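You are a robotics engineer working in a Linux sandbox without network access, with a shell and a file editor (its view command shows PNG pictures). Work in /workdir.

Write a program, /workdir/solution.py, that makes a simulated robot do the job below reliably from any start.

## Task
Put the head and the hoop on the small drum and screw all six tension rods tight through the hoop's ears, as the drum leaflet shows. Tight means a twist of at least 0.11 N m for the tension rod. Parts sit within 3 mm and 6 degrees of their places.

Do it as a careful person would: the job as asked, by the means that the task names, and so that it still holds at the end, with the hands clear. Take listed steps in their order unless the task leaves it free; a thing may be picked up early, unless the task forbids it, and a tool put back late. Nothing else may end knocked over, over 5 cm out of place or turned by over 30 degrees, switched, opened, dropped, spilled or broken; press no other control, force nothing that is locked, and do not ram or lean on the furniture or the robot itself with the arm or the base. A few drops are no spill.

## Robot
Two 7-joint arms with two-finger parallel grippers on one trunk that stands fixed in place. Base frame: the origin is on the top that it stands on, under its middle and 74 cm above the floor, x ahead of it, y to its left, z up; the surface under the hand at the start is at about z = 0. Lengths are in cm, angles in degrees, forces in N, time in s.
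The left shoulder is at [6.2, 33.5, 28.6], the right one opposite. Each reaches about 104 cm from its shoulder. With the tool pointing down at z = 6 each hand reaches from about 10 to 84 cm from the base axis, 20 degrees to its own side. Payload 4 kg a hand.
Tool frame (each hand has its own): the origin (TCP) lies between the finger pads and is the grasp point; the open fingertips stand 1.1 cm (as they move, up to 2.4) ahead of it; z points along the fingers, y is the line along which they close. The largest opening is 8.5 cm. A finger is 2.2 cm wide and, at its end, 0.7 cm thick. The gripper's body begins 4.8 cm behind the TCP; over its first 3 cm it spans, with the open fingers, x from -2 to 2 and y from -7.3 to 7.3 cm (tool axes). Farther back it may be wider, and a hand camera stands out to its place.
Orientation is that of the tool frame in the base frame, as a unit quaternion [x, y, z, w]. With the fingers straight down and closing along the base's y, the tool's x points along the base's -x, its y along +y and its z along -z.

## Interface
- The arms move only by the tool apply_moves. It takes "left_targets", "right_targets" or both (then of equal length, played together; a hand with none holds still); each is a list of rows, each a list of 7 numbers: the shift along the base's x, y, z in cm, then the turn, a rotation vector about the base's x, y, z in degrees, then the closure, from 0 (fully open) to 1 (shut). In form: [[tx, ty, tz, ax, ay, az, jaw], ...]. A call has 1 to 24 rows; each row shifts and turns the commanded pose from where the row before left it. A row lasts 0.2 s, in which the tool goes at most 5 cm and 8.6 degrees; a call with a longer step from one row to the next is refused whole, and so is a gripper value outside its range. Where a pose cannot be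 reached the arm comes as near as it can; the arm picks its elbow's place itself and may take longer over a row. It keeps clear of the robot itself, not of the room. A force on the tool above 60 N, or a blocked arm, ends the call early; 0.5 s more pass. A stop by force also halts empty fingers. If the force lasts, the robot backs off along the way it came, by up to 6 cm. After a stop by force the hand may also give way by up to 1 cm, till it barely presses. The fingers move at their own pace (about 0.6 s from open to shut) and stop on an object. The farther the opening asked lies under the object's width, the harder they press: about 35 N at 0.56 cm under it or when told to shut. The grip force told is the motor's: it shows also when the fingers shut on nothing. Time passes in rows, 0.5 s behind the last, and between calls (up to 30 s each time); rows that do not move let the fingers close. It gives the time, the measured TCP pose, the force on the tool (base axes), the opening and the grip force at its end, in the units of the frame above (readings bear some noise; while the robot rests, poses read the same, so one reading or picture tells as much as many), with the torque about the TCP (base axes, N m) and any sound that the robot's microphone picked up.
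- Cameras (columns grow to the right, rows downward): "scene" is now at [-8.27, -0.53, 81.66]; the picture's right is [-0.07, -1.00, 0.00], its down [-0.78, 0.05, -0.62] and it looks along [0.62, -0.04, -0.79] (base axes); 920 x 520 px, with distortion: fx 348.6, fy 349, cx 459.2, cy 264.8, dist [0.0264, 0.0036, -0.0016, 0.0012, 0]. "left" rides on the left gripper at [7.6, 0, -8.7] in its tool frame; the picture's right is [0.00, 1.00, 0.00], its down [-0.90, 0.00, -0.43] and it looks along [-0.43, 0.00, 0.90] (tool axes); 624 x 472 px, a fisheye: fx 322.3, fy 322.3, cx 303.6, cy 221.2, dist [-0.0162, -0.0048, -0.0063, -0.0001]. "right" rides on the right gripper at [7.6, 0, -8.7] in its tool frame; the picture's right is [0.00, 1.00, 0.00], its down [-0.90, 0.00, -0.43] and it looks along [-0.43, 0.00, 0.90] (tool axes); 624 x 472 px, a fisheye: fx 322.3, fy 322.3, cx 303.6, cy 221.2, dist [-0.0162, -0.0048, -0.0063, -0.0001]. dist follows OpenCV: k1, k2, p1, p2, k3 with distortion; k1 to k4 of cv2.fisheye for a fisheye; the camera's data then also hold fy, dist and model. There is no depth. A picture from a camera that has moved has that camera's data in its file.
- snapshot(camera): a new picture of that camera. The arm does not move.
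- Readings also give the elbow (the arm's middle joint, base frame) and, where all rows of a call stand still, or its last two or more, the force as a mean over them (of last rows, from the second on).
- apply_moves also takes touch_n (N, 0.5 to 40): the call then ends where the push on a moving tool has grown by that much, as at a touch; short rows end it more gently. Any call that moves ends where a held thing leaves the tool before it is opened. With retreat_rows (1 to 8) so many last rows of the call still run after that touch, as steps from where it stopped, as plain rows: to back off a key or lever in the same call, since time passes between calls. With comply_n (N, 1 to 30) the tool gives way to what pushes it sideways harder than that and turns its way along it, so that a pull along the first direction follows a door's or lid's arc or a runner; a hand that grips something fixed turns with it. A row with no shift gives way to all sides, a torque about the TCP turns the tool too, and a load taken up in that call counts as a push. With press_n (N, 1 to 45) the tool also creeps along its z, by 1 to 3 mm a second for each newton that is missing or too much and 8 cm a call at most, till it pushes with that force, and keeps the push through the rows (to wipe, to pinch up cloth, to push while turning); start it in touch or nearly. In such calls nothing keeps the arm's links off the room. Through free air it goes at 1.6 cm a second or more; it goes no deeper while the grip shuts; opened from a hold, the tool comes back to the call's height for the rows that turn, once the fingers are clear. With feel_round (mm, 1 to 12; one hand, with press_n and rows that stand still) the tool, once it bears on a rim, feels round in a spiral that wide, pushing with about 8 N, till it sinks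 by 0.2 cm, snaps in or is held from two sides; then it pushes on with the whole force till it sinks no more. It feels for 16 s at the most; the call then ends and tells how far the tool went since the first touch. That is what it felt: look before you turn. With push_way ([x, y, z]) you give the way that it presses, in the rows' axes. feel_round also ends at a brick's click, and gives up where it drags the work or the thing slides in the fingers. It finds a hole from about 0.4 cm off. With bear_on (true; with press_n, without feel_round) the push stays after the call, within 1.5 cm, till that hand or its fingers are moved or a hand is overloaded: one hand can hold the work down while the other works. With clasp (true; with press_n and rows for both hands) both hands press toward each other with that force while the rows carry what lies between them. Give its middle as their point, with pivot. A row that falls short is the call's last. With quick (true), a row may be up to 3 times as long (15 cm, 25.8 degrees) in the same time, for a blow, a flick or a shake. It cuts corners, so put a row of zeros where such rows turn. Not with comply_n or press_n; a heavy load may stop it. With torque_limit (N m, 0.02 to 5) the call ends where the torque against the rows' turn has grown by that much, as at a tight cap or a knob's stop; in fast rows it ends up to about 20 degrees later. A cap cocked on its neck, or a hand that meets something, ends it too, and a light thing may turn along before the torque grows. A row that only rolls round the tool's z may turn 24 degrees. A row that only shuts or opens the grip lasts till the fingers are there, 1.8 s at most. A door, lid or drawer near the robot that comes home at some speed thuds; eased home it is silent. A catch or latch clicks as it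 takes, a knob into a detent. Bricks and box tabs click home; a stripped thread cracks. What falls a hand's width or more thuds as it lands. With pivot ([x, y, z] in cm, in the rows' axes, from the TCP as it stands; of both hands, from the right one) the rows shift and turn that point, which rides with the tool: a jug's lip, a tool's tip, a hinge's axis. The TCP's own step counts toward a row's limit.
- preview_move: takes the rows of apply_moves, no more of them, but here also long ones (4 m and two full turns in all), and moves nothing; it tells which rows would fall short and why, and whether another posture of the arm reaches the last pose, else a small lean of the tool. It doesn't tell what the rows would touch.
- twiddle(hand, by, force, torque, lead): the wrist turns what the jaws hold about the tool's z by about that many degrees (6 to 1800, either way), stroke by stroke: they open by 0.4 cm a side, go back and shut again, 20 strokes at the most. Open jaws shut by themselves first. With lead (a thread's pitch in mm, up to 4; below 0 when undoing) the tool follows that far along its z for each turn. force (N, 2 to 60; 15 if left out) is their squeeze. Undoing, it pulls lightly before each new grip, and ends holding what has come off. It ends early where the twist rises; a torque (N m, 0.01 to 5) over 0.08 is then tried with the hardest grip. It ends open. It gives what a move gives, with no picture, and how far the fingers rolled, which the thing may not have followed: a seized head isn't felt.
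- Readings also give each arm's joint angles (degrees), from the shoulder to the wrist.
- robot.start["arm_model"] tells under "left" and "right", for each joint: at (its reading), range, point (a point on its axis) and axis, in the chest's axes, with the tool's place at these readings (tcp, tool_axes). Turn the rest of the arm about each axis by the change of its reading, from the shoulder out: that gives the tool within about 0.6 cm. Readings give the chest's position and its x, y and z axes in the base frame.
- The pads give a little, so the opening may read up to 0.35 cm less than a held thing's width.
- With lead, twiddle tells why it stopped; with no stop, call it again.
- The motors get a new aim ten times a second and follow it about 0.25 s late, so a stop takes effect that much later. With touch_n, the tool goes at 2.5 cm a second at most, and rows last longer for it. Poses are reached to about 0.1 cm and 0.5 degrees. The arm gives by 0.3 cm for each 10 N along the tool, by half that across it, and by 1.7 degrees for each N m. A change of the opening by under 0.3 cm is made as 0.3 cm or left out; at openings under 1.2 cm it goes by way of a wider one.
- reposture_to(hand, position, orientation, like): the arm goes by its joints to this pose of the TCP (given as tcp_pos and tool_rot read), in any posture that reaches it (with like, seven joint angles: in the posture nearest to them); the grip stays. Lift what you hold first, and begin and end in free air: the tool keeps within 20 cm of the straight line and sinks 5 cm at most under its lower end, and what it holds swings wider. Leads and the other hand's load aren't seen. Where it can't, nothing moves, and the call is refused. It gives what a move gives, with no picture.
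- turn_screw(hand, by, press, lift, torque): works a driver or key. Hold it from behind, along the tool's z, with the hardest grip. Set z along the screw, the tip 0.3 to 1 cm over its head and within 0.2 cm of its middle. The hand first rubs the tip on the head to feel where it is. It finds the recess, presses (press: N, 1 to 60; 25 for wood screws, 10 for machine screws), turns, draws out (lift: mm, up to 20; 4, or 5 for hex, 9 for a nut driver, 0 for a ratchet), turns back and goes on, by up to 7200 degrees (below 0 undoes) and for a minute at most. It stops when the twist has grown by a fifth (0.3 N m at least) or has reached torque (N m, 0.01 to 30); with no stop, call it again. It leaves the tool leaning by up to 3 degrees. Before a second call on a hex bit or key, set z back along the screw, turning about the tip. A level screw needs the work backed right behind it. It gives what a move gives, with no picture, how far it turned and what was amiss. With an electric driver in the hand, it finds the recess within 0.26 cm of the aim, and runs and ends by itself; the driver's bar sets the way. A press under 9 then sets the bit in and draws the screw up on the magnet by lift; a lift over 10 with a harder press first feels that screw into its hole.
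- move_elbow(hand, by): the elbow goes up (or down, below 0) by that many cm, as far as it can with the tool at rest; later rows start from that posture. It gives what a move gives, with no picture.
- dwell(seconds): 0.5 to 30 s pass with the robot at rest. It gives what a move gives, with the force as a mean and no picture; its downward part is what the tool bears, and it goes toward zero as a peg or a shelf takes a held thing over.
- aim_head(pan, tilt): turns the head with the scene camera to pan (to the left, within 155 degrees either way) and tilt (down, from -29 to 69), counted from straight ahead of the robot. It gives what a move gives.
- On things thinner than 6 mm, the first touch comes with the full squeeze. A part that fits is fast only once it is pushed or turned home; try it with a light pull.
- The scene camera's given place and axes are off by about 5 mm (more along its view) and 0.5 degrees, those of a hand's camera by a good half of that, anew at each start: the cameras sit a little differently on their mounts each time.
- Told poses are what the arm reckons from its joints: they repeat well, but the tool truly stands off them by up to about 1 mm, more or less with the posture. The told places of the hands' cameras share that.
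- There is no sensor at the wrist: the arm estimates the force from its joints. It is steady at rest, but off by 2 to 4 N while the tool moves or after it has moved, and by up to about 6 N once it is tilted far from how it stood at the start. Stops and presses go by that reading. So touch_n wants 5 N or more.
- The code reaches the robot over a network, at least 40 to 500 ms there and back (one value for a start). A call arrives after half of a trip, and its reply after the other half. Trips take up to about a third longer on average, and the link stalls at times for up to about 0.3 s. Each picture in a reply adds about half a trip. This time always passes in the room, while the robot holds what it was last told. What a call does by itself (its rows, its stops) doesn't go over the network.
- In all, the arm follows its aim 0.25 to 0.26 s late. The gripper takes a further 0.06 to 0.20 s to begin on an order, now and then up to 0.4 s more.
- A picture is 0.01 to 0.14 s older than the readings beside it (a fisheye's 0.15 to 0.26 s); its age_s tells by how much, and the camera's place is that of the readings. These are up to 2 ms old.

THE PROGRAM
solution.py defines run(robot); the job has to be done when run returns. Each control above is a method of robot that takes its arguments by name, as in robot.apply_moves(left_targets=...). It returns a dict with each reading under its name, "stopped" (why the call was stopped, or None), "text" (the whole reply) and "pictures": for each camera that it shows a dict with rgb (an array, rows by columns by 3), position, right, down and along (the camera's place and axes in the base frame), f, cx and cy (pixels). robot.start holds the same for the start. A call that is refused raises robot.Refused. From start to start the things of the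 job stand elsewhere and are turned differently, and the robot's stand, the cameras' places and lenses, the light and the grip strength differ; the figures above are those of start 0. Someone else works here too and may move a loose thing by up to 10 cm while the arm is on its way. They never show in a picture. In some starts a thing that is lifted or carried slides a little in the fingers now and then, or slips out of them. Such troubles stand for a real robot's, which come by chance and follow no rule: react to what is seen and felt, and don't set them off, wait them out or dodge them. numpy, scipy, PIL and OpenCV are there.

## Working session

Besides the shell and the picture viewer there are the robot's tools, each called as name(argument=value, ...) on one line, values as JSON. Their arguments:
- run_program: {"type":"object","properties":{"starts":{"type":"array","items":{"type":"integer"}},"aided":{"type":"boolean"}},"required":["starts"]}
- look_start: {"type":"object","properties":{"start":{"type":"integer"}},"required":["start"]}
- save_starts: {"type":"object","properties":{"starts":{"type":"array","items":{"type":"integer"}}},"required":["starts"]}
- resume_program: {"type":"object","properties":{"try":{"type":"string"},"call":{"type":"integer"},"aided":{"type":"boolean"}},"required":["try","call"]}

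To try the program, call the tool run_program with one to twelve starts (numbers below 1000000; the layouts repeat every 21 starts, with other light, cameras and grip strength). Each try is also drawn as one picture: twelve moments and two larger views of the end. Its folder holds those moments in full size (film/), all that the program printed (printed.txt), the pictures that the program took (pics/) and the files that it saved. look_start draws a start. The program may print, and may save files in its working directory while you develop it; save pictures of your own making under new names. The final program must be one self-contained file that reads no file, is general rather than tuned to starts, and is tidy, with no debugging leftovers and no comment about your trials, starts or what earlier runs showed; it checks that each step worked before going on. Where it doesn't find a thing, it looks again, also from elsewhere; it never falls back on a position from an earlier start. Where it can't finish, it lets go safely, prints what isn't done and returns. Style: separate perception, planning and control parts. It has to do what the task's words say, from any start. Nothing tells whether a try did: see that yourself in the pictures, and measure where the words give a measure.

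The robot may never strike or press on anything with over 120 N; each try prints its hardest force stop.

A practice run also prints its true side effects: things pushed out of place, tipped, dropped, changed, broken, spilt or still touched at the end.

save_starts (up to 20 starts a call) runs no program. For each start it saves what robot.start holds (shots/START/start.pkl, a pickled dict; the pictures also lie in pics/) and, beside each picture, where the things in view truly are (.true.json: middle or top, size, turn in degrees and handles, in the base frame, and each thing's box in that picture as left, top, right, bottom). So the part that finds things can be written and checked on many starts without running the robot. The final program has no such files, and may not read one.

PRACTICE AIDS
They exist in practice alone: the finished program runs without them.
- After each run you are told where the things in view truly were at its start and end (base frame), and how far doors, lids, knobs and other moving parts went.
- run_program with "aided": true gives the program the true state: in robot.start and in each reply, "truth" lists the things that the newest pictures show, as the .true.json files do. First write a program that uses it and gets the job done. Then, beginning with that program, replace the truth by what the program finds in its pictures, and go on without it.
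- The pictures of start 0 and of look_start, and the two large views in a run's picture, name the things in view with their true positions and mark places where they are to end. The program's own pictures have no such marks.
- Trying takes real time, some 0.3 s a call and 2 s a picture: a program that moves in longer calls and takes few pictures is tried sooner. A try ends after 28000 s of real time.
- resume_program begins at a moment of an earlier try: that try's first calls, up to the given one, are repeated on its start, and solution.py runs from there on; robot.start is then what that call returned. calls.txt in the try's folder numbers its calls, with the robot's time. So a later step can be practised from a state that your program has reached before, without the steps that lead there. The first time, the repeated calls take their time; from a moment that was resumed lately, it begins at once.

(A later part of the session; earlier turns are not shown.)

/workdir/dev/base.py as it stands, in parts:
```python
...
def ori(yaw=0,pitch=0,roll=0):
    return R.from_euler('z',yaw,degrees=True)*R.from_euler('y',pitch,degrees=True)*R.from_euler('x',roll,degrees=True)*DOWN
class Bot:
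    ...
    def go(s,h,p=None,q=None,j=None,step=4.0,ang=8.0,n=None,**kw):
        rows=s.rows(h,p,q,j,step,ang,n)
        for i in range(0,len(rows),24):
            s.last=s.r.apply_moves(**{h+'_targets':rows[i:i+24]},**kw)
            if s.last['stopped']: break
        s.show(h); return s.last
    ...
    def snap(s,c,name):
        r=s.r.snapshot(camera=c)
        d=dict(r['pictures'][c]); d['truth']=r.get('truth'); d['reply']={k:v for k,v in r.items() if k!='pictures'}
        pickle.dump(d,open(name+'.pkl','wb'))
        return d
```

run_program(starts=[0], aided=true)

```text
start 0: the program ran to its end; ended at 84 s after 48 calls; force stops 0; side effects: none; picture: runs/003_start0/film.png
truly, at the start (base frame, cm): drum head middle [47.0, -27.0, 4.5], turned 90.0 degrees; drum hoop middle [47.0, 24.0, 2.1], turned 90.0 degrees; tension rod middle [63.8, -16.5, 4.7], turned -180.0 degrees; tension rod middle [63.8, -23.0, 4.7], turned -180.0 degrees; tension rod middle [63.8, -29.5, 4.7], turned -180.0 degrees; tension rod middle [63.8, 13.5, 4.7], turned -180.0 degrees; tension rod middle [63.8, 20.0, 4.7], turned -180.0 degrees; tension rod middle [63.8, 26.5, 4.7], turned -180.0 degrees; drum leaflet middle [19.0, -2.2, 13.3], turned 84.0 degrees; small drum shell middle [50.0, -1.5, 5.3], turned 90.0 degrees; small drum tray middle [52.0, -1.5, 2.5], turned 90.0 degrees; reel deck zero button middle [59.2, -67.5, 15.4], slid to -0.0 (shut 0.0, open 0.2)
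truly, at the end (base frame, cm): drum head middle [47.0, -27.0, 4.5], turned 90.0 degrees; drum hoop middle [47.0, 24.0, 2.1], turned 90.0 degrees; tension rod middle [63.8, -16.5, 4.7], turned -180.0 degrees; tension rod middle [63.8, -23.0, 4.7], turned -180.0 degrees; tension rod middle [63.8, -29.5, 4.7], turned -180.0 degrees; tension rod middle [63.8, 13.5, 4.7], turned -180.0 degrees; tension rod middle [63.7, 20.0, 4.7], turned -180.0 degrees; tension rod middle [63.8, 26.5, 4.7], turned -180.0 degrees; small drum shell middle [50.0, -1.5, 5.3], turned 90.0 degrees; small drum tray middle [52.0, -1.5, 2.5], turned 90.0 degrees; drum leaflet middle [19.0, -2.2, 13.3], turned 84.0 degrees
truly, parts that move: reel deck zero button slides from 0 (shut) to 2 (open) mm: -0 at the start, -0 to -0 on the way, -0 at the end; reel deck stop button slides from 0 (shut) to 2 (open) mm: -0 at the start, -0 to -0 on the way, -0 at the end; reel deck play button slides from 0 (shut) to 2 (open) mm: -0 at the start, -0 to -0 on the way, -0 at the end; reel deck wind button slides from 0 (shut) to 2 (open) mm: -0 at the start, -0 to -0 on the way, -0 at the end
.0] w 8.52 0.0 J [14.4, 40.6, 2.7, 66.8, -1.7, 72.4, 78.2] stop None []
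left t 59.2 cmd [63.8 20.  12. ] pos [63.84, 19.99, 12.02] roterr [0.2 0.1 0.2] F [-0.4, 0.8, 0.8] T [-0.13, -0.09, -0.03] w 2.52 0.1 J [4.5, 49.2, -16.7, 67.9, 14.1, 65.0, 158.0] stop None []
left t 61.6 cmd [63.8 20.   8. ] pos [63.75, 20.0, 7.95] roterr [0.2 0.2 0.2] F [-0.4, -0.3, 0.4] T [0.09, 0.09, 0.1] w 2.52 0.0 J [4.5, 52.0, -16.4, 70.4, 15.1, 59.9, 157.2] stop None []
left t 63.0 cmd [63.8 20.   8. ] pos [63.77, 20.02, 8.02] roterr [0.2 0.2 0.2] F [-0.2, 0.1, 0.6] T [0.08, 0.08, 0.14] w 0.79 34.5 J [4.5, 51.9, -16.4, 70.4, 15.1, 59.9, 157.2] stop None []
left t 65.0 cmd [63.8 20.  16. ] pos [63.78, 20.05, 16.05] roterr [0.2 0.1 0.2] F [1.3, 0.8, -1.9] T [-0.11, 0.18, -0.24] w 0.77 34.7 J [4.0, 46.9, -18.2, 65.0, 14.1, 70.4, 158.3] stop None []
left t 67.0 cmd [55.  0. 25.] pos [54.98, 0.11, 24.96] roterr [0.3 0.2 0.3] F [0.9, 0.0, -0.5] T [0.01, 0.01, 0.05] w 0.77 34.4 J [26.2, 43.1, -18.0, 55.2, 12.4, 83.6, 138.8] stop None []
right t 70.4 cmd [ 55. -25.  26.] pos [54.14, -25.85, 26.49] roterr [-4.5  0.8 -1.7] F [-1.5, -0.2, 0.7] T [-0.27, -0.04, -0.11] w 8.52 0.1 J [-46.5, 45.4, -44.9, 87.2, -26.5, 68.7, -70.9] stop stopped in row 9 (right hand): the arm was blocked (upper arm on something outside); the commanded pose is now the measured one []
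right t 72.0 cmd [55. -7. 26.] pos [54.12, -7.81, 26.49] roterr [-4.7  0.9 -1.5] F [-1.0, -0.6, 1.1] T [-0.16, 0.0, 0.04] w 8.52 0.0 J [-29.0, 42.7, -47.6, 94.3, -33.3, 49.0, -78.1] stop None []
left t 75.2 cmd [55.  0. 25.] pos [54.92, 0.06, 25.07] roterr [-0.2  0.   0.3] F [-0.4, -0.9, -0.8] T [0.14, -0.09, -0.18] w 0.77 35.0 J [33.8, 41.2, 0.2, 56.4, -0.3, 82.2, 56.0] stop None []
left t 78.3 cmd [63.8 20.  16. ] pos [63.73, 20.09, 15.94] roterr [0.1 0.2 0.2] F [-0.2, -0.4, -0.9] T [-0.04, -0.1, -0.11] w 0.77 35.2 J [3.4, 47.1, -19.4, 64.9, 15.0, 70.6, 157.7] stop None []
left t 82.1 cmd [63.8 20.   8. ] pos [63.69, 20.06, 8.03] roterr [0.3 0.3 0.3] F [0.4, -0.4, 1.3] T [-0.13, 0.02, 0.1] w 0.77 34.9 J [3.5, 52.2, -18.6, 70.3, 17.0, 60.4, 155.8] stop None []
left t 83.4 cmd [63.8 20.   8. ] pos [63.69, 20.05, 8.03] roterr [0.2 0.3 0.3] F [0.4, -0.5, 1.6] T [-0.13, 0.02, 0.1] w 2.57 0.0 J [3.5, 52.2, -18.6, 70.3, 17.0, 60.4, 155.8] stop None []
left t 84.4 cmd [63.8 20.  16. ] pos [63.72, 20.04, 16.06] roterr [0.2 0.2 0.3] F [0.6, -0.2, 1.3] T [0.1, 0.03, -0.15] w 2.57 0.1 J [3.8, 46.9, -18.8, 64.9, 14.6, 70.6, 157.7] stop None []
```

```bash
cd /workdir; cat runs/003_start0/printed.txt | cut -c1-330 | head -24; python3 -c "
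import cv2,pickle,numpy as np
ims=[pickle.load(open(f'runs/003_start0/{i}.pkl','rb'))['rgb'][:,:,::-1] for i in ['head2','shell2','hoop1','rods1']]
ims=[cv2.resize(cv2.rotate(i,cv2.ROTATE_180),None,fx=1.5,fy=1.5,interpolation=cv2.INTER_CUBIC) for i in ims]
cv2.imwrite('dev/v.png',np.vstack([np.hstack(ims[:2]),np.hstack(ims[2:])]))
ims=[pickle.load(open(f'runs/003_start0/{i}.pkl','rb'))['rgb'][:,:,::-1] for i in ['rods2','rods3','rods4','rods5','rods6','rods7']]
cv2.imwrite('dev/v2.png',np.vstack([np.hstack(ims[:3]),np.hstack(ims[3:])]))
"
```

```text
right t 1.2 cmd [ 44. -36.  30.] pos [43.99, -36.06, 29.97] roterr [ 0.2 -0.1  0.1] F [1.4, -0.1, -0.6] T [-0.17, 0.24, -0.02] w 8.52 0.1 J [-57.2, 34.7, -86.4, 94.2, 34.7, 84.4, 147.9] stop None []
{'stopped': None, 'text': 'every row is in reach', 'every row is in reach': '', 'truth': [{'name': 'drum head', 'centre': [47.0, -27.0, 4.5], 'size': [16.5, 16.5, 1.4], 'yaw': 90.0, 'tilt': 0, 'foot_top_z': [3.8, 5.2]}, {'name': 'drum hoop', 'centre': [47.0, 24.0, 2.1], 'size': [20.4, 17.7, 2.1], 'yaw': 90.0, 'tilt': 0, 'foot_to
right t 4.5 cmd [ 44. -36.  30.] pos [43.96, -36.01, 30.01] roterr [ 0.1 -0.2 -0.2] F [0.5, -1.3, 0.5] T [0.04, 0.18, -0.03] w 8.52 0.0 J [-47.4, 18.7, -56.9, 94.5, 16.1, 75.3, 67.6] stop None []
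right t 7.8 cmd [ 44. -36.  30.] pos [43.99, -36.05, 30.01] roterr [-0.1  0.1 -0.1] F [-0.5, -0.5, -1.8] T [-0.01, -0.08, -0.1] w 8.52 0.0 J [-32.1, 13.9, -34.5, 94.6, 8.2, 74.1, -23.9] stop None []
right t 11.0 cmd [ 44. -36.  30.] pos [44.01, -36.0, 30.0] roterr [0.3 0.  0.1] F [0.9, -1.1, -0.7] T [-0.16, 0.32, -0.25] w 8.52 0.1 J [-19.7, 11.9, -18.3, 95.2, 3.7, 73.5, -119.2] stop None []
right t 13.4 cmd [ 42. -36.  20.] pos [42.03, -36.02, 20.02] roterr [ 0.1 -0.1  0.2] F [-1.8, -1.4, 0.9] T [-0.23, 0.07, -0.19] w 8.52 0.2 J [-74.7, 41.3, -32.8, 123.8, -51.6, 56.1, -31.1] stop None []
right t 14.7 cmd [ 42. -36.  10.] pos [42.03, -36.05, 9.93] roterr [ 0.2 -0.2  0.3] F [-1.1, 0.0, 2.2] T [-0.32, 0.1, -0.1] w 8.52 0.1 J [-73.1, 58.2, -30.2, 123.4, -52.3, 44.7, -18.5] stop None []
right t 16.1 cmd [ 42.  -36.    8.5] pos [42.02, -36.01, 8.51] roterr [-0.  -0.   0.2] F [-0.6, -0.6, 2.9] T [-0.48, 0.16, -0.01] w 8.52 0.2 J [-72.8, 60.3, -29.7, 123.1, -52.6, 43.3, -16.8] stop None []
right t 18.0 cmd [ 42. -36.  25.] pos [41.99, -36.0, 25.03] roterr [-0.1  0.   0.3] F [-3.2, -0.4, 0.2] T [-0.12, -0.12, -0.33] w 8.52 0.0 J [-76.1, 33.1, -34.0, 122.0, -51.3, 63.0, -38.0] stop None []
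right t 20.4 cmd [ 42. -36.  30.] pos [42.07, -36.07, 30.09] roterr [ 0.1 -0.2 -0.1] F [-0.5, -0.2, -1.2] T [-0.05, 0.11, -0.08] w 8.52 0.1 J [-33.3, 10.6, -33.5, 97.9, 6.0, 73.1, -121.6] stop None []
left t 23.4 cmd [48. 20. 30.] pos [48.01, 20.07, 29.99] roterr [-0.1  0.1  0.2] F [-1.3, -2.4, 0.1] T [0.38, -0.25, 0.08] w 8.52 0.1 J [14.3, 18.8, -3.6, 85.0, 1.1, 76.3, 71.8] stop None []
left t 26.4 cmd [48. 20. 30.] pos [47.96, 19.98, 30.02] roterr [-0.3  0.   0. ] F [1.0, -0.2, -1.9] T [0.05, 0.17, -0.1] w 8.52 0.1 J [25.2, 18.5, 11.7, 85.6, -4.1, 76.3, -13.1] stop None []
left t 29.4 cmd [48. 20. 30.] pos [47.97, 20.02, 30.05] roterr [0.  0.2 0.3] F [0.4, 0.4, -0.4] T [-0.06, 0.11, -0.04] w 8.52 0.0 J [38.5, 19.6, 30.6, 86.0, -10.1, 77.2, -97.4] stop None []
left t 31.6 cmd [48. 20. 20.] pos [47.95, 20.07, 20.08] roterr [-0.  -0.1 -0. ] F [1.7, -2.2, -1.5] T [-0.04, 0.09, -0.05] w 8.52 0.0 J [-8.2, 32.5, 17.0, 124.7, -79.0, 72.0, -24.8] stop None []
left t 32.8 cmd [47. 12. 12.] pos [46.99, 12.04, 12.0] roterr [-0.2  0.  -0.2] F [0.1, -0.8, -1.8] T [-0.07, 0.13, 0.05] w 8.52 0.1 J [-0.2, 44.5, 10.3, 131.0, -99.3, 66.4, -7.1] stop None []
left t 34.6 cmd [47.  10.  10.5] pos [46.97, 10.02, 10.58] roterr [ 0.1 -0.1 -0.1] F [-1.2, -1.0, -1.9] T [-0.26, 0.06, 0.51] w 8.52 0.1 J [-0.5, 50.9, 7.7, 131.4, -104.7, 71.2, 0.7] stop None []
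left t 37.4 cmd [44. 32. 12.] pos [44.02, 31.99, 12.02] roterr [-0.2 -0.1 -0.1] F [-0.7, -0.1, -2.7] T [-0.27, -0.22, 0.11] w 8.52 0.2 J [-23.7, 47.5, 23.1, 121.0, -69.6, 80.7, -7.5] stop None []
left t 40.2 cmd [44.  32.   8.5] pos [44.02, 32.08, 8.54] roterr [-0.2 -0.1 -0.1] F [0.8, -1.2, -0.1] T [0.1, 0.1, -0.07] w 8.52 0.1 J [-24.7, 52.8, 21.7, 120.4, -71.9, 79.2, -3.1] stop None []
left t 41.3 cmd [44. 32. 16.] pos [43.95, 32.06, 16.09] roterr [ 0.1 -0.1  0.2] F [-0.7, -0.2, -2.5] T [-0.33, -0.06, 0.15] w 8.52 0.0 J [-22.4, 41.1, 25.0, 121.2, -66.9, 82.4, -13.3] stop None []
left t 43.7 cmd [62. 31. 16.] pos [61.91, 31.16, 16.06] roterr [ 0.  -0.   0.1] F [-0.2, -2.0, -2.8] T [-0.36, -0.16, 0.19] w 8.52 0.1 J [-14.5, 50.9, 20.4, 91.2, -75.6, 83.2, -37.6] stop None []
left t 47.9 cmd [62. 31.  9.] pos [61.94, 31.08, 9.06] roterr [ 0.  -0.   0.1] F [0.2, -1.9, -0.4] T [0.02, 0.08, 0.28] w 8.52 0.1 J [-15.6, 58.5, 18.3, 90.9, -78.3, 80.2, -30.8] stop None []
left t 49.2 cmd [62. 31. 20.] pos [61.99, 31.05, 20.09] roterr [0.2 0.  0.1] F [0.8, -0.9, -3.7] T [-0.27, -0.08, 0.09] w 8.52 0.1 J [-13.8, 46.7, 21.1, 90.3, -74.0, 84.6, -42.3] stop None []
left t 53.2 cmd [62. 20. 20.] pos [62.06, 19.96, 20.11] roterr [ 0.1  0.1 -0.2] F [-0.5, -1.4, -0.4] T [0.08, -0.1, 0.02] w 8.52 0.1 J [25.0, 41.9, 24.2, 67.0, -16.5, 74.4, -1.7] stop None []
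left t 56.2 cmd [62. 20. 20.] pos [62.01, 19.95, 20.11] roterr [ 0.1 -0.1 -0.2] F [0.3, -0.4, -1.3] T [0.02, 0.01, 0.0] w 8.52 0.0 J [14.4, 40.6, 2.7, 66.8, -1.7, 72.4, 78.2] stop None []
```

View /workdir/dev/v.png

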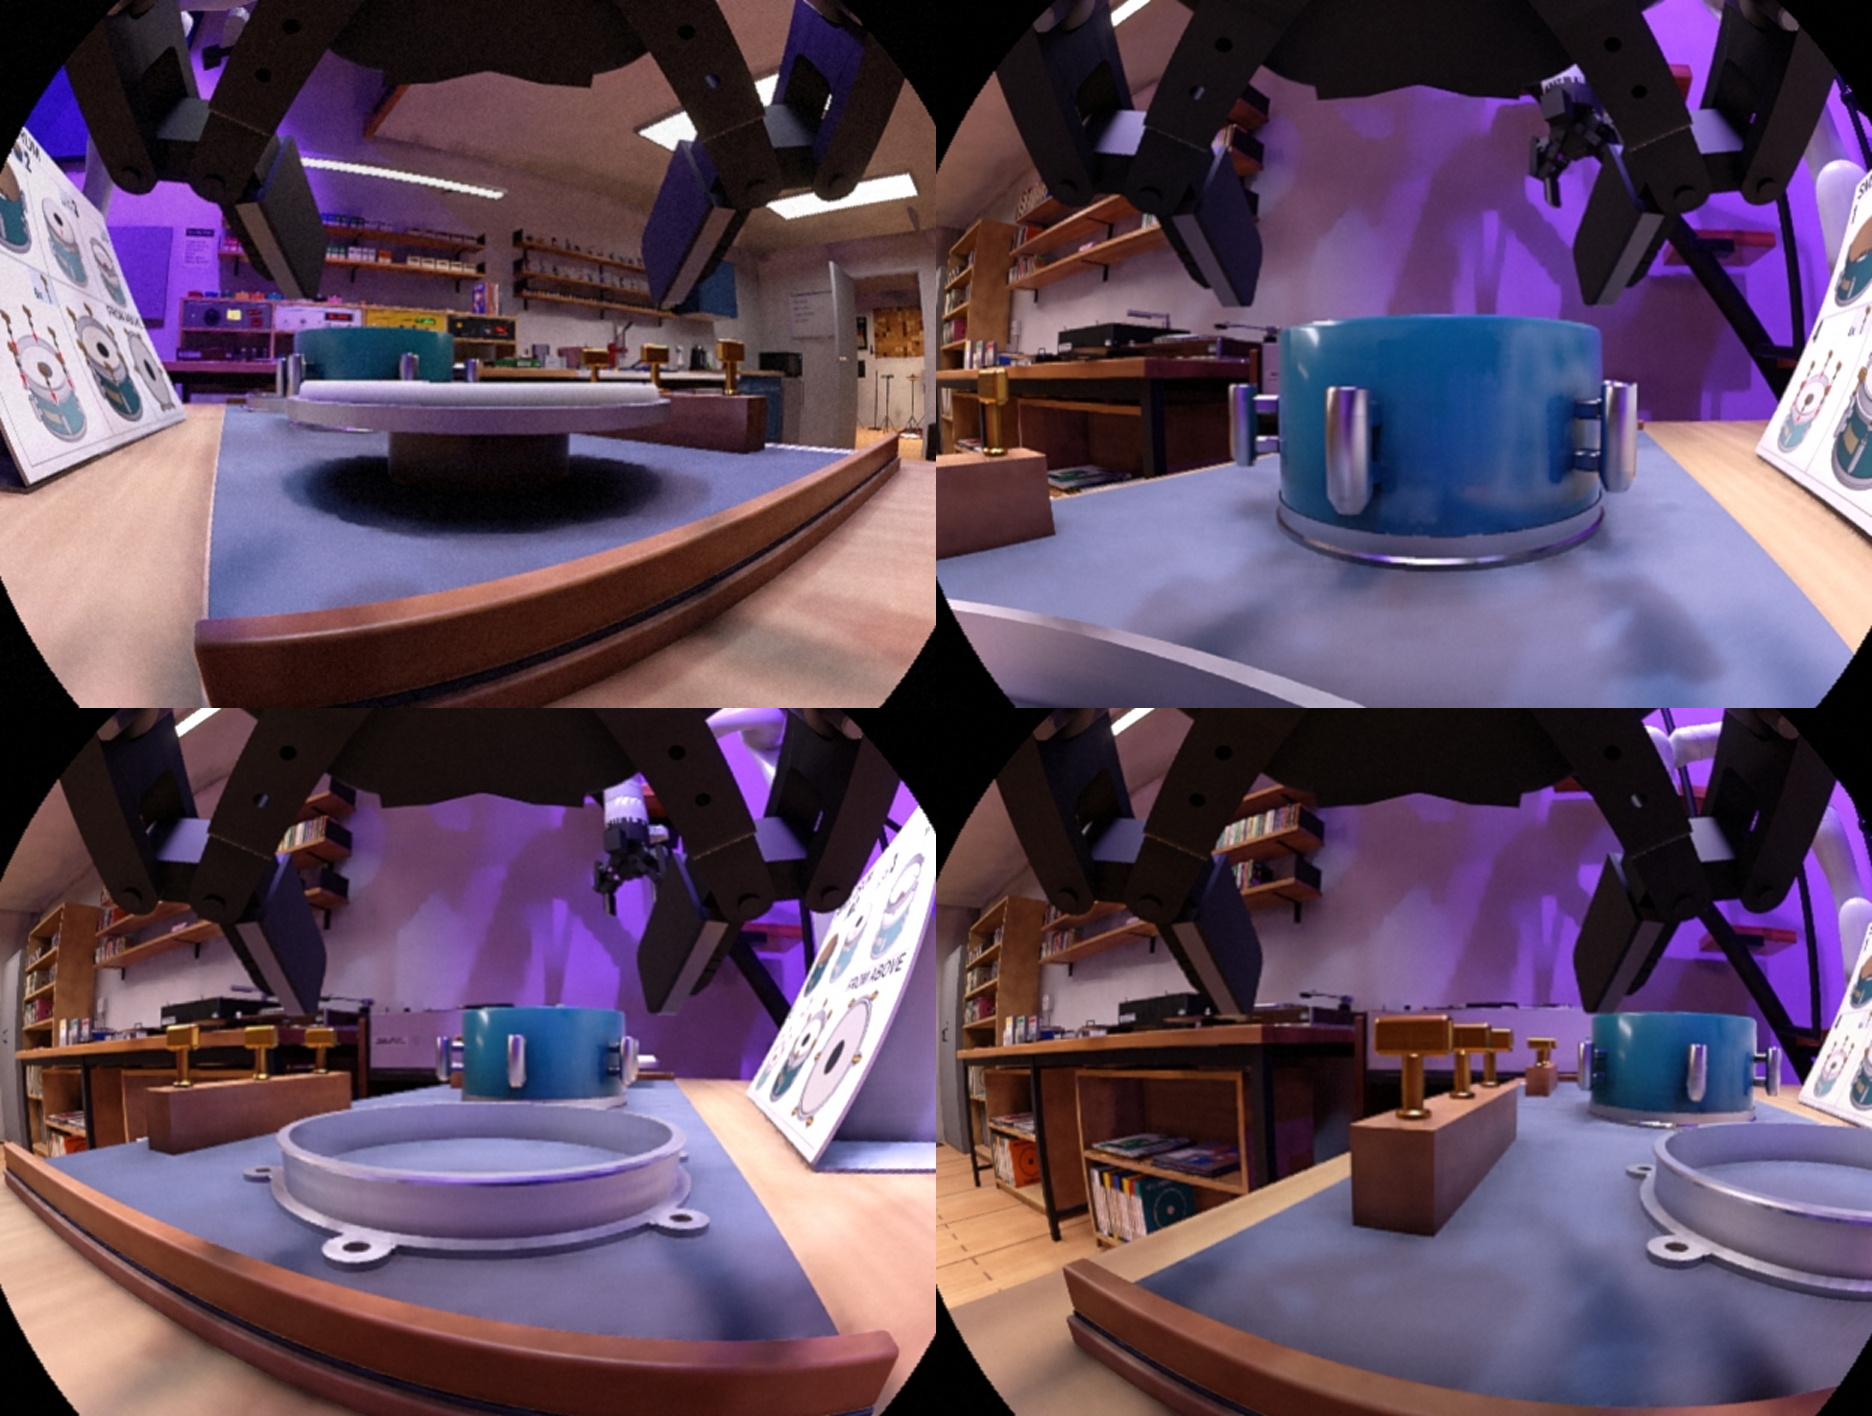

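View /workdir/dev/v2.png

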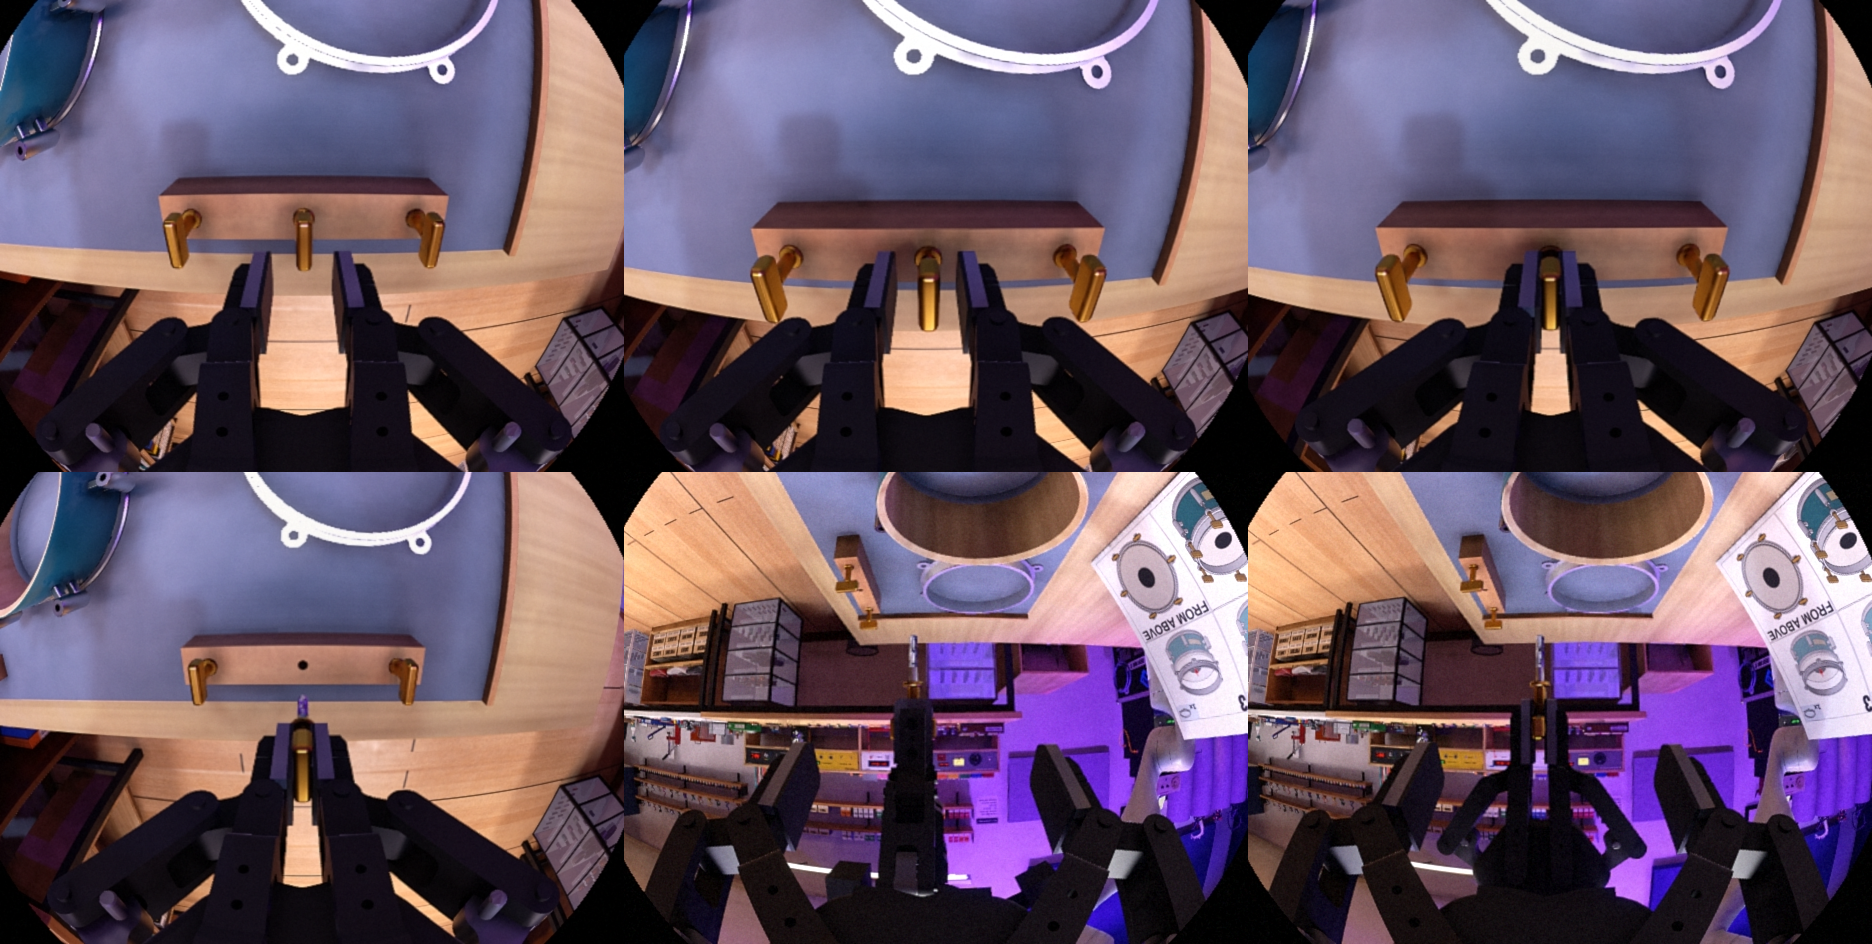

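```bash
cd /workdir; cat > dev/cam.py <<'EOF'
import numpy as np, cv2, pickle, json
class Cam:
    def __init__(s,d):
        s.d=d; s.rgb=d['rgb']; s.p=np.array(d['position'],float)
        s.R=np.array([d['right'],d['down'],d['along']],float)
        s.f=d['f']; s.fy=d.get('fy',s.f); s.cx=d['cx']; s.cy=d['cy']; s.k=np.array(d['dist'],float); s.fish=d['model']=='fisheye'
        s.K=np.array([[s.f,0,s.cx],[0,s.fy,s.cy],[0,0,1]])
    def proj(s,P):
        P=np.asarray(P,float); c=(P-s.p)@s.R.T
        x,y,z=c[...,0],c[...,1],c[...,2]
        if s.fish:
            r=np.hypot(x,y)+1e-12; th=np.arctan2(r,z); t2=th*th
            d=th*(1+t2*(s.k[0]+t2*(s.k[1]+t2*(s.k[2]+t2*s.k[3]))))/r
            return np.stack([s.cx+s.f*x*d,s.cy+s.fy*y*d],-1)
        x=x/z;y=y/z;r2=x*x+y*y;k1,k2,p1,p2,k3=s.k
        g=1+r2*(k1+r2*(k2+r2*k3))
        return np.stack([s.cx+s.f*(x*g+2*p1*x*y+p2*(r2+2*x*x)),s.cy+s.fy*(y*g+p1*(r2+2*y*y)+2*p2*x*y)],-1)
    def ray(s,uv):
        uv=np.asarray(uv,float).reshape(-1,1,2)
        n=(cv2.fisheye.undistortPoints(uv,s.K,s.k) if s.fish else cv2.undistortPoints(uv,s.K,s.k)).reshape(-1,2)
        d=np.c_[n,np.ones(len(n))]@s.R
        return d/np.linalg.norm(d,axis=1,keepdims=True)
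    def plane(s,o,a,b,ra,rb,res):
        A,B=np.meshgrid(np.arange(ra[0],ra[1],res),np.arange(rb[0],rb[1],res if rb[1]>rb[0] else -res))
        P=np.array(o)+A[...,None]*np.array(a)+B[...,None]*np.array(b)
        uv=s.proj(P).astype(np.float32)
        return cv2.remap(s.rgb[:,:,::-1],uv[...,0],uv[...,1],cv2.INTER_CUBIC)
def load(f):
    if f.endswith('.pkl'): return Cam(pickle.load(open(f,'rb')))
    d=json.load(open(f[:-4]+'.json')); d['rgb']=cv2.imread(f)[:,:,::-1].copy(); return Cam(d)
def ticks(im,ra,rb,res,step=0.5,grid=False):
    im=im.copy(); sg=1 if rb[1]>rb[0] else -1
    for v in np.arange(np.ceil(ra[0]/step)*step,ra[1],step):
        x=int(round((v-ra[0])/res)); cv2.line(im,(x,0),(x,im.shape[0] if grid and abs(v-round(v))<1e-6 else 8),(0,255,0),1)
        if abs(v-round(v))<1e-6: cv2.putText(im,'%g'%v,(x+2,20),0,0.45,(0,255,255),1)
    for v in np.arange(np.ceil(min(rb)/step)*step,max(rb),step):
        y=int(round((v-rb[0])*sg/res)); cv2.line(im,(0,y),(im.shape[1] if grid and abs(v-round(v))<1e-6 else 8,y),(0,255,0),1)
        if abs(v-round(v))<1e-6: cv2.putText(im,'%g'%v,(10,y-2),0,0.45,(0,255,255),1)
    return im
def side(c,ctr,ra,rb,res,grid=True):
    d=np.array([ctr[0]-c.p[0],ctr[1]-c.p[1],0]); D=np.linalg.norm(d); d/=D
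    print('dist',D,'camz',c.p[2])
    return ticks(c.plane([ctr[0],ctr[1],0],[d[1],-d[0],0],[0,0,1],ra,rb,res),ra,rb,res,grid=grid)
EOF
cd dev; python3 -c "
from cam import *
r='../runs/003_start0/'
a=side(load(r+'head2.pkl'),(47,-27),(-11,11),(6.5,0),0.0125)
b=side(load(r+'shell2.pkl'),(50,-1.5),(-11,11),(11,0),0.0125)
cv2.imwrite('v.png',np.vstack([a,b]))
a=side(load(r+'rods1.pkl'),(63.8,26.5),(-2.5,2.5),(9,3),0.01)
b=side(load(r+'rods6.pkl'),(55,0.1),(-2.5,2.5),(24,18),0.01)
c=side(load(r+'rods7.pkl'),(54.92,0.06),(-2.5,2.5),(24,18),0.01)
cv2.imwrite('v2.png',np.hstack([a,b,c]))
"
```

```text
dist 21.496869539539933 camz 5.31
dist 23.038786860423013 camz 7.37
dist 16.294600332625528 camz 6.82
dist 19.454156368241723 camz 25.18
dist 19.45954778508483 camz 25.15
```

View /workdir/dev/v.png

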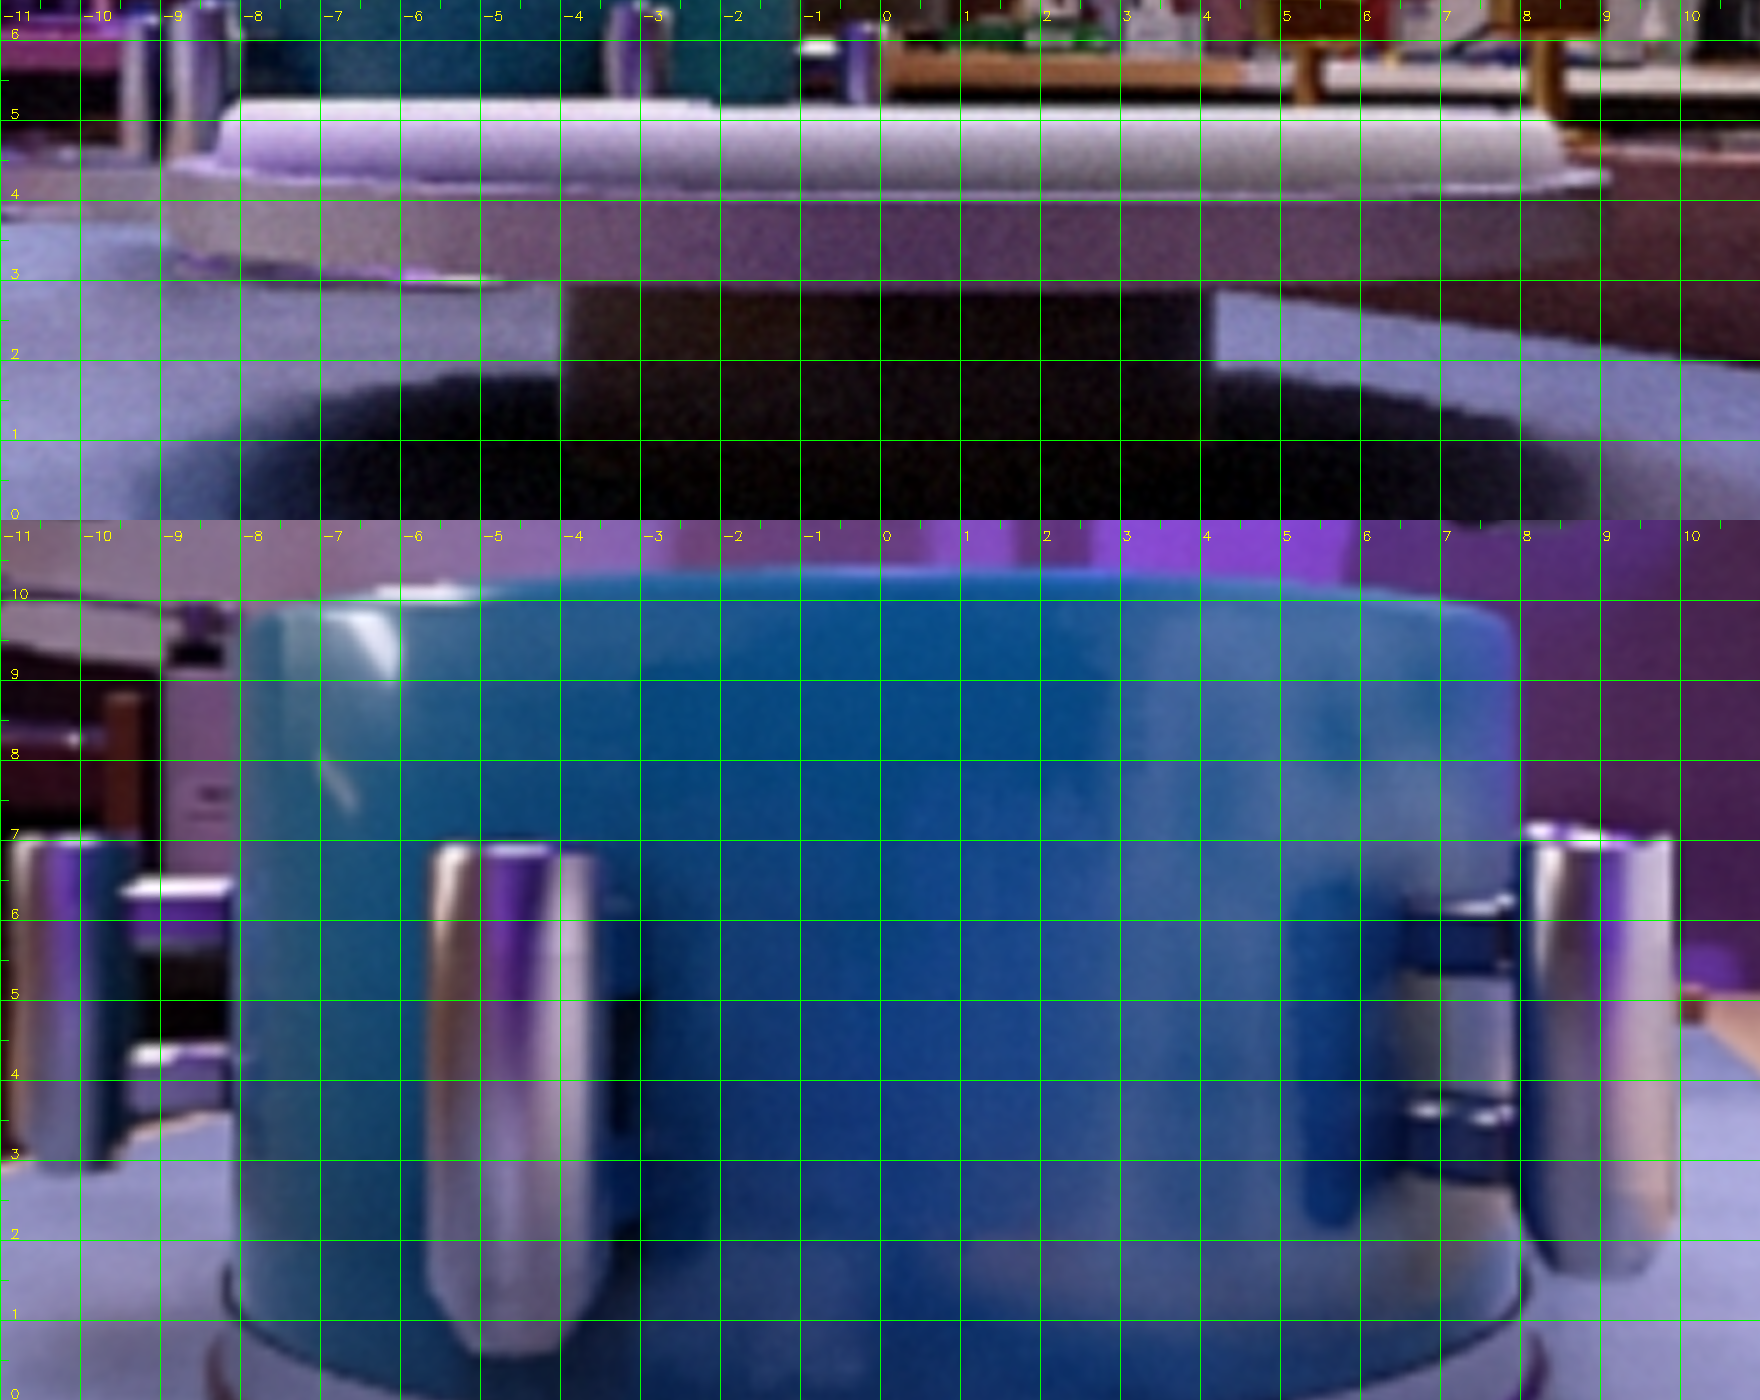

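View /workdir/dev/v2.png

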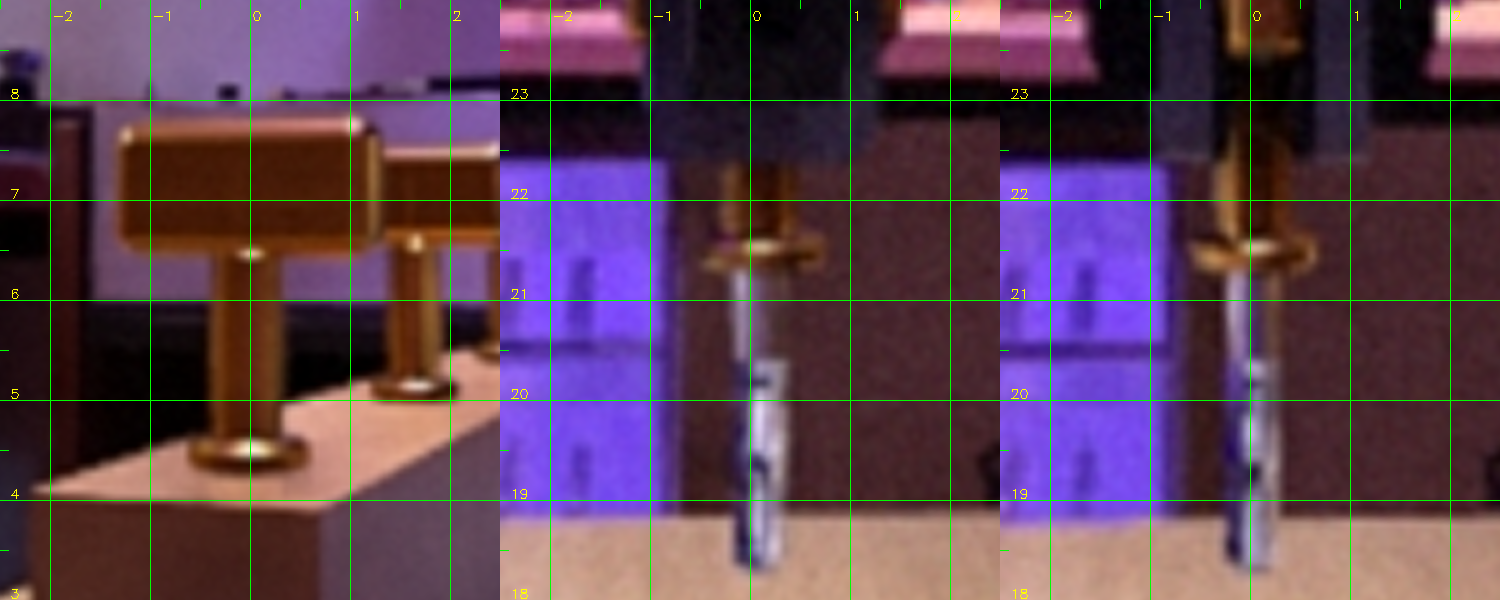

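```bash
cd /workdir; cat dev/base.py > solution.py; cat >> solution.py <<'EOF'
def run(robot):
    b=Bot(robot)
    b.go('right',[44,-20,30],ori(-90))
    b.go('left',[44,20,30],ori(90))
    b.go('right',[48,-15,20],ori(-140))
    for i,(p,t) in enumerate([(-60,20),(-100,30),(60,20),(110,30)]):
        robot.aim_head(pan=p,tilt=t)
        b.snap('scene','sc%d'%i)
    b.go('right',[50,-28,35],ori(-110))
    b.go('right',[50,-38,45],ori(-110,-70))
    b.snap('right','r0')
    b.go('right',[45,-40,55],ori(-130,-75))
    b.snap('right','r1')
    b.go('right',[55,-45,35],ori(-140,-75))
    b.snap('right','r2')
EOF
```

```text
(no output)
```

run_program(starts=[0], aided=true)

```text
start 0: the program ran to its end; ended at 26 s after 18 calls; force stops 0; side effects: none; picture: runs/004_start0/film.png
truly, at the start (base frame, cm): drum head middle [47.0, -27.0, 4.5], turned 90.0 degrees; drum hoop middle [47.0, 24.0, 2.1], turned 90.0 degrees; tension rod middle [63.8, -16.5, 4.7], turned -180.0 degrees; tension rod middle [63.8, -23.0, 4.7], turned -180.0 degrees; tension rod middle [63.8, -29.5, 4.7], turned -180.0 degrees; tension rod middle [63.8, 13.5, 4.7], turned -180.0 degrees; tension rod middle [63.8, 20.0, 4.7], turned -180.0 degrees; tension rod middle [63.8, 26.5, 4.7], turned -180.0 degrees; drum leaflet middle [19.0, -2.2, 13.3], turned 84.0 degrees; small drum shell middle [50.0, -1.5, 5.3], turned 90.0 degrees; small drum tray middle [52.0, -1.5, 2.5], turned 90.0 degrees; reel deck zero button middle [59.2, -67.5, 15.4], slid to -0.0 (shut 0.0, open 0.2)
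truly, at the end (base frame, cm): drum head middle [47.0, -27.0, 4.5], turned 90.0 degrees; drum hoop middle [47.0, 24.0, 2.1], turned 90.0 degrees; tension rod middle [63.8, -23.0, 4.7], turned -180.0 degrees; tension rod middle [63.8, -29.5, 4.7], turned -180.0 degrees; tension rod middle [63.8, 13.5, 4.7], turned -180.0 degrees; tension rod middle [63.8, 20.0, 4.7], turned -180.0 degrees; tension rod middle [63.8, 26.5, 4.7], turned -180.0 degrees; small drum shell middle [50.0, -1.5, 5.3], turned 90.0 degrees; small drum tray middle [52.0, -1.5, 2.5], turned 90.0 degrees; drum leaflet middle [19.0, -2.2, 13.3], turned 84.0 degrees
truly, parts that move: reel deck zero button slides from 0 (shut) to 2 (open) mm: -0 at the start, -0 to -0 on the way, -0 at the end; reel deck stop button slides from 0 (shut) to 2 (open) mm: -0 at the start, -0 to -0 on the way, -0 at the end
right t 3.0 cmd [ 44. -20.  30.] pos [44.0, -20.04, 29.92] roterr [-0.1  0.2 -0.2] F [1.5, -2.5, 0.3] T [0.24, 0.28, -0.29] w 8.52 0.2 J [-19.4, 21.6, -53.8, 90.7, 17.7, 77.0, 53.2] stop None []
left t 6.0 cmd [44. 20. 30.] pos [44.06, 20.06, 29.96] roterr [0.  0.3 0.2] F [-1.2, -0.4, 0.8] T [0.08, -0.24, 0.02] w 8.52 0.0 J [14.4, 14.1, -5.2, 91.7, 1.2, 74.6, 69.9] stop None []
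right t 8.0 cmd [ 48. -15.  20.] pos [48.01, -15.03, 19.98] roterr [-0.2  0.2 -0.2] F [0.6, -1.2, 0.4] T [0.06, 0.19, -0.11] w 8.52 0.0 J [-0.8, 30.9, -36.6, 92.5, 20.1, 63.5, -1.3] stop None []
right t 18.8 cmd [ 50. -28.  35.] pos [49.9, -28.07, 34.89] roterr [ 0.3 -0.1  0. ] F [-0.3, 0.1, -0.4] T [-0.25, 0.09, 0.0] w 8.52 0.0 J [-23.1, 23.6, -45.8, 76.2, 16.4, 86.9, 49.0] stop None []
right t 21.5 cmd [ 50. -38.  45.] pos [49.99, -38.03, 44.99] roterr [ 0.3  0.1 -0.3] F [4.3, 1.0, -2.3] T [-0.59, 0.37, -0.61] w 8.52 0.0 J [32.6, 41.2, 22.8, 58.9, 47.3, 117.7, 69.5] stop None []
right t 24.8 cmd [ 45. -40.  55.] pos [46.22, -39.57, 52.58] roterr [ 0.8 -0.7  5.4] F [2.8, 0.9, -1.2] T [-0.29, 0.22, -0.34] w 8.52 0.1 J [39.6, 66.1, 112.2, 46.1, 0.9, 117.2, 118.1] stop None []
right t 25.8 cmd [ 55. -45.  35.] pos [47.58, -40.08, 50.16] roterr [ 0.8 -0.6 14.7] F [2.5, 0.6, 1.5] T [-0.04, 0.04, -0.32] w 8.52 0.0 J [38.2, 68.0, 110.3, 45.8, -0.7, 117.4, 115.3] stop None []
```

```bash
cd /workdir; python3 -c "
import cv2,pickle,numpy as np
L=lambda i:pickle.load(open(f'runs/004_start0/{i}.pkl','rb'))['rgb'][:,:,::-1]
ims=[L('sc%d'%i) for i in range(4)]
a=np.vstack([np.hstack(ims[:2]),np.hstack(ims[2:])])
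b=np.hstack([L('r%d'%i) for i in range(3)])
a=np.pad(a,((0,0),(0,b.shape[1]-a.shape[1]),(0,0)))
cv2.imwrite('dev/v.png',np.vstack([a,b]))
"
```

```text
(no output)
```

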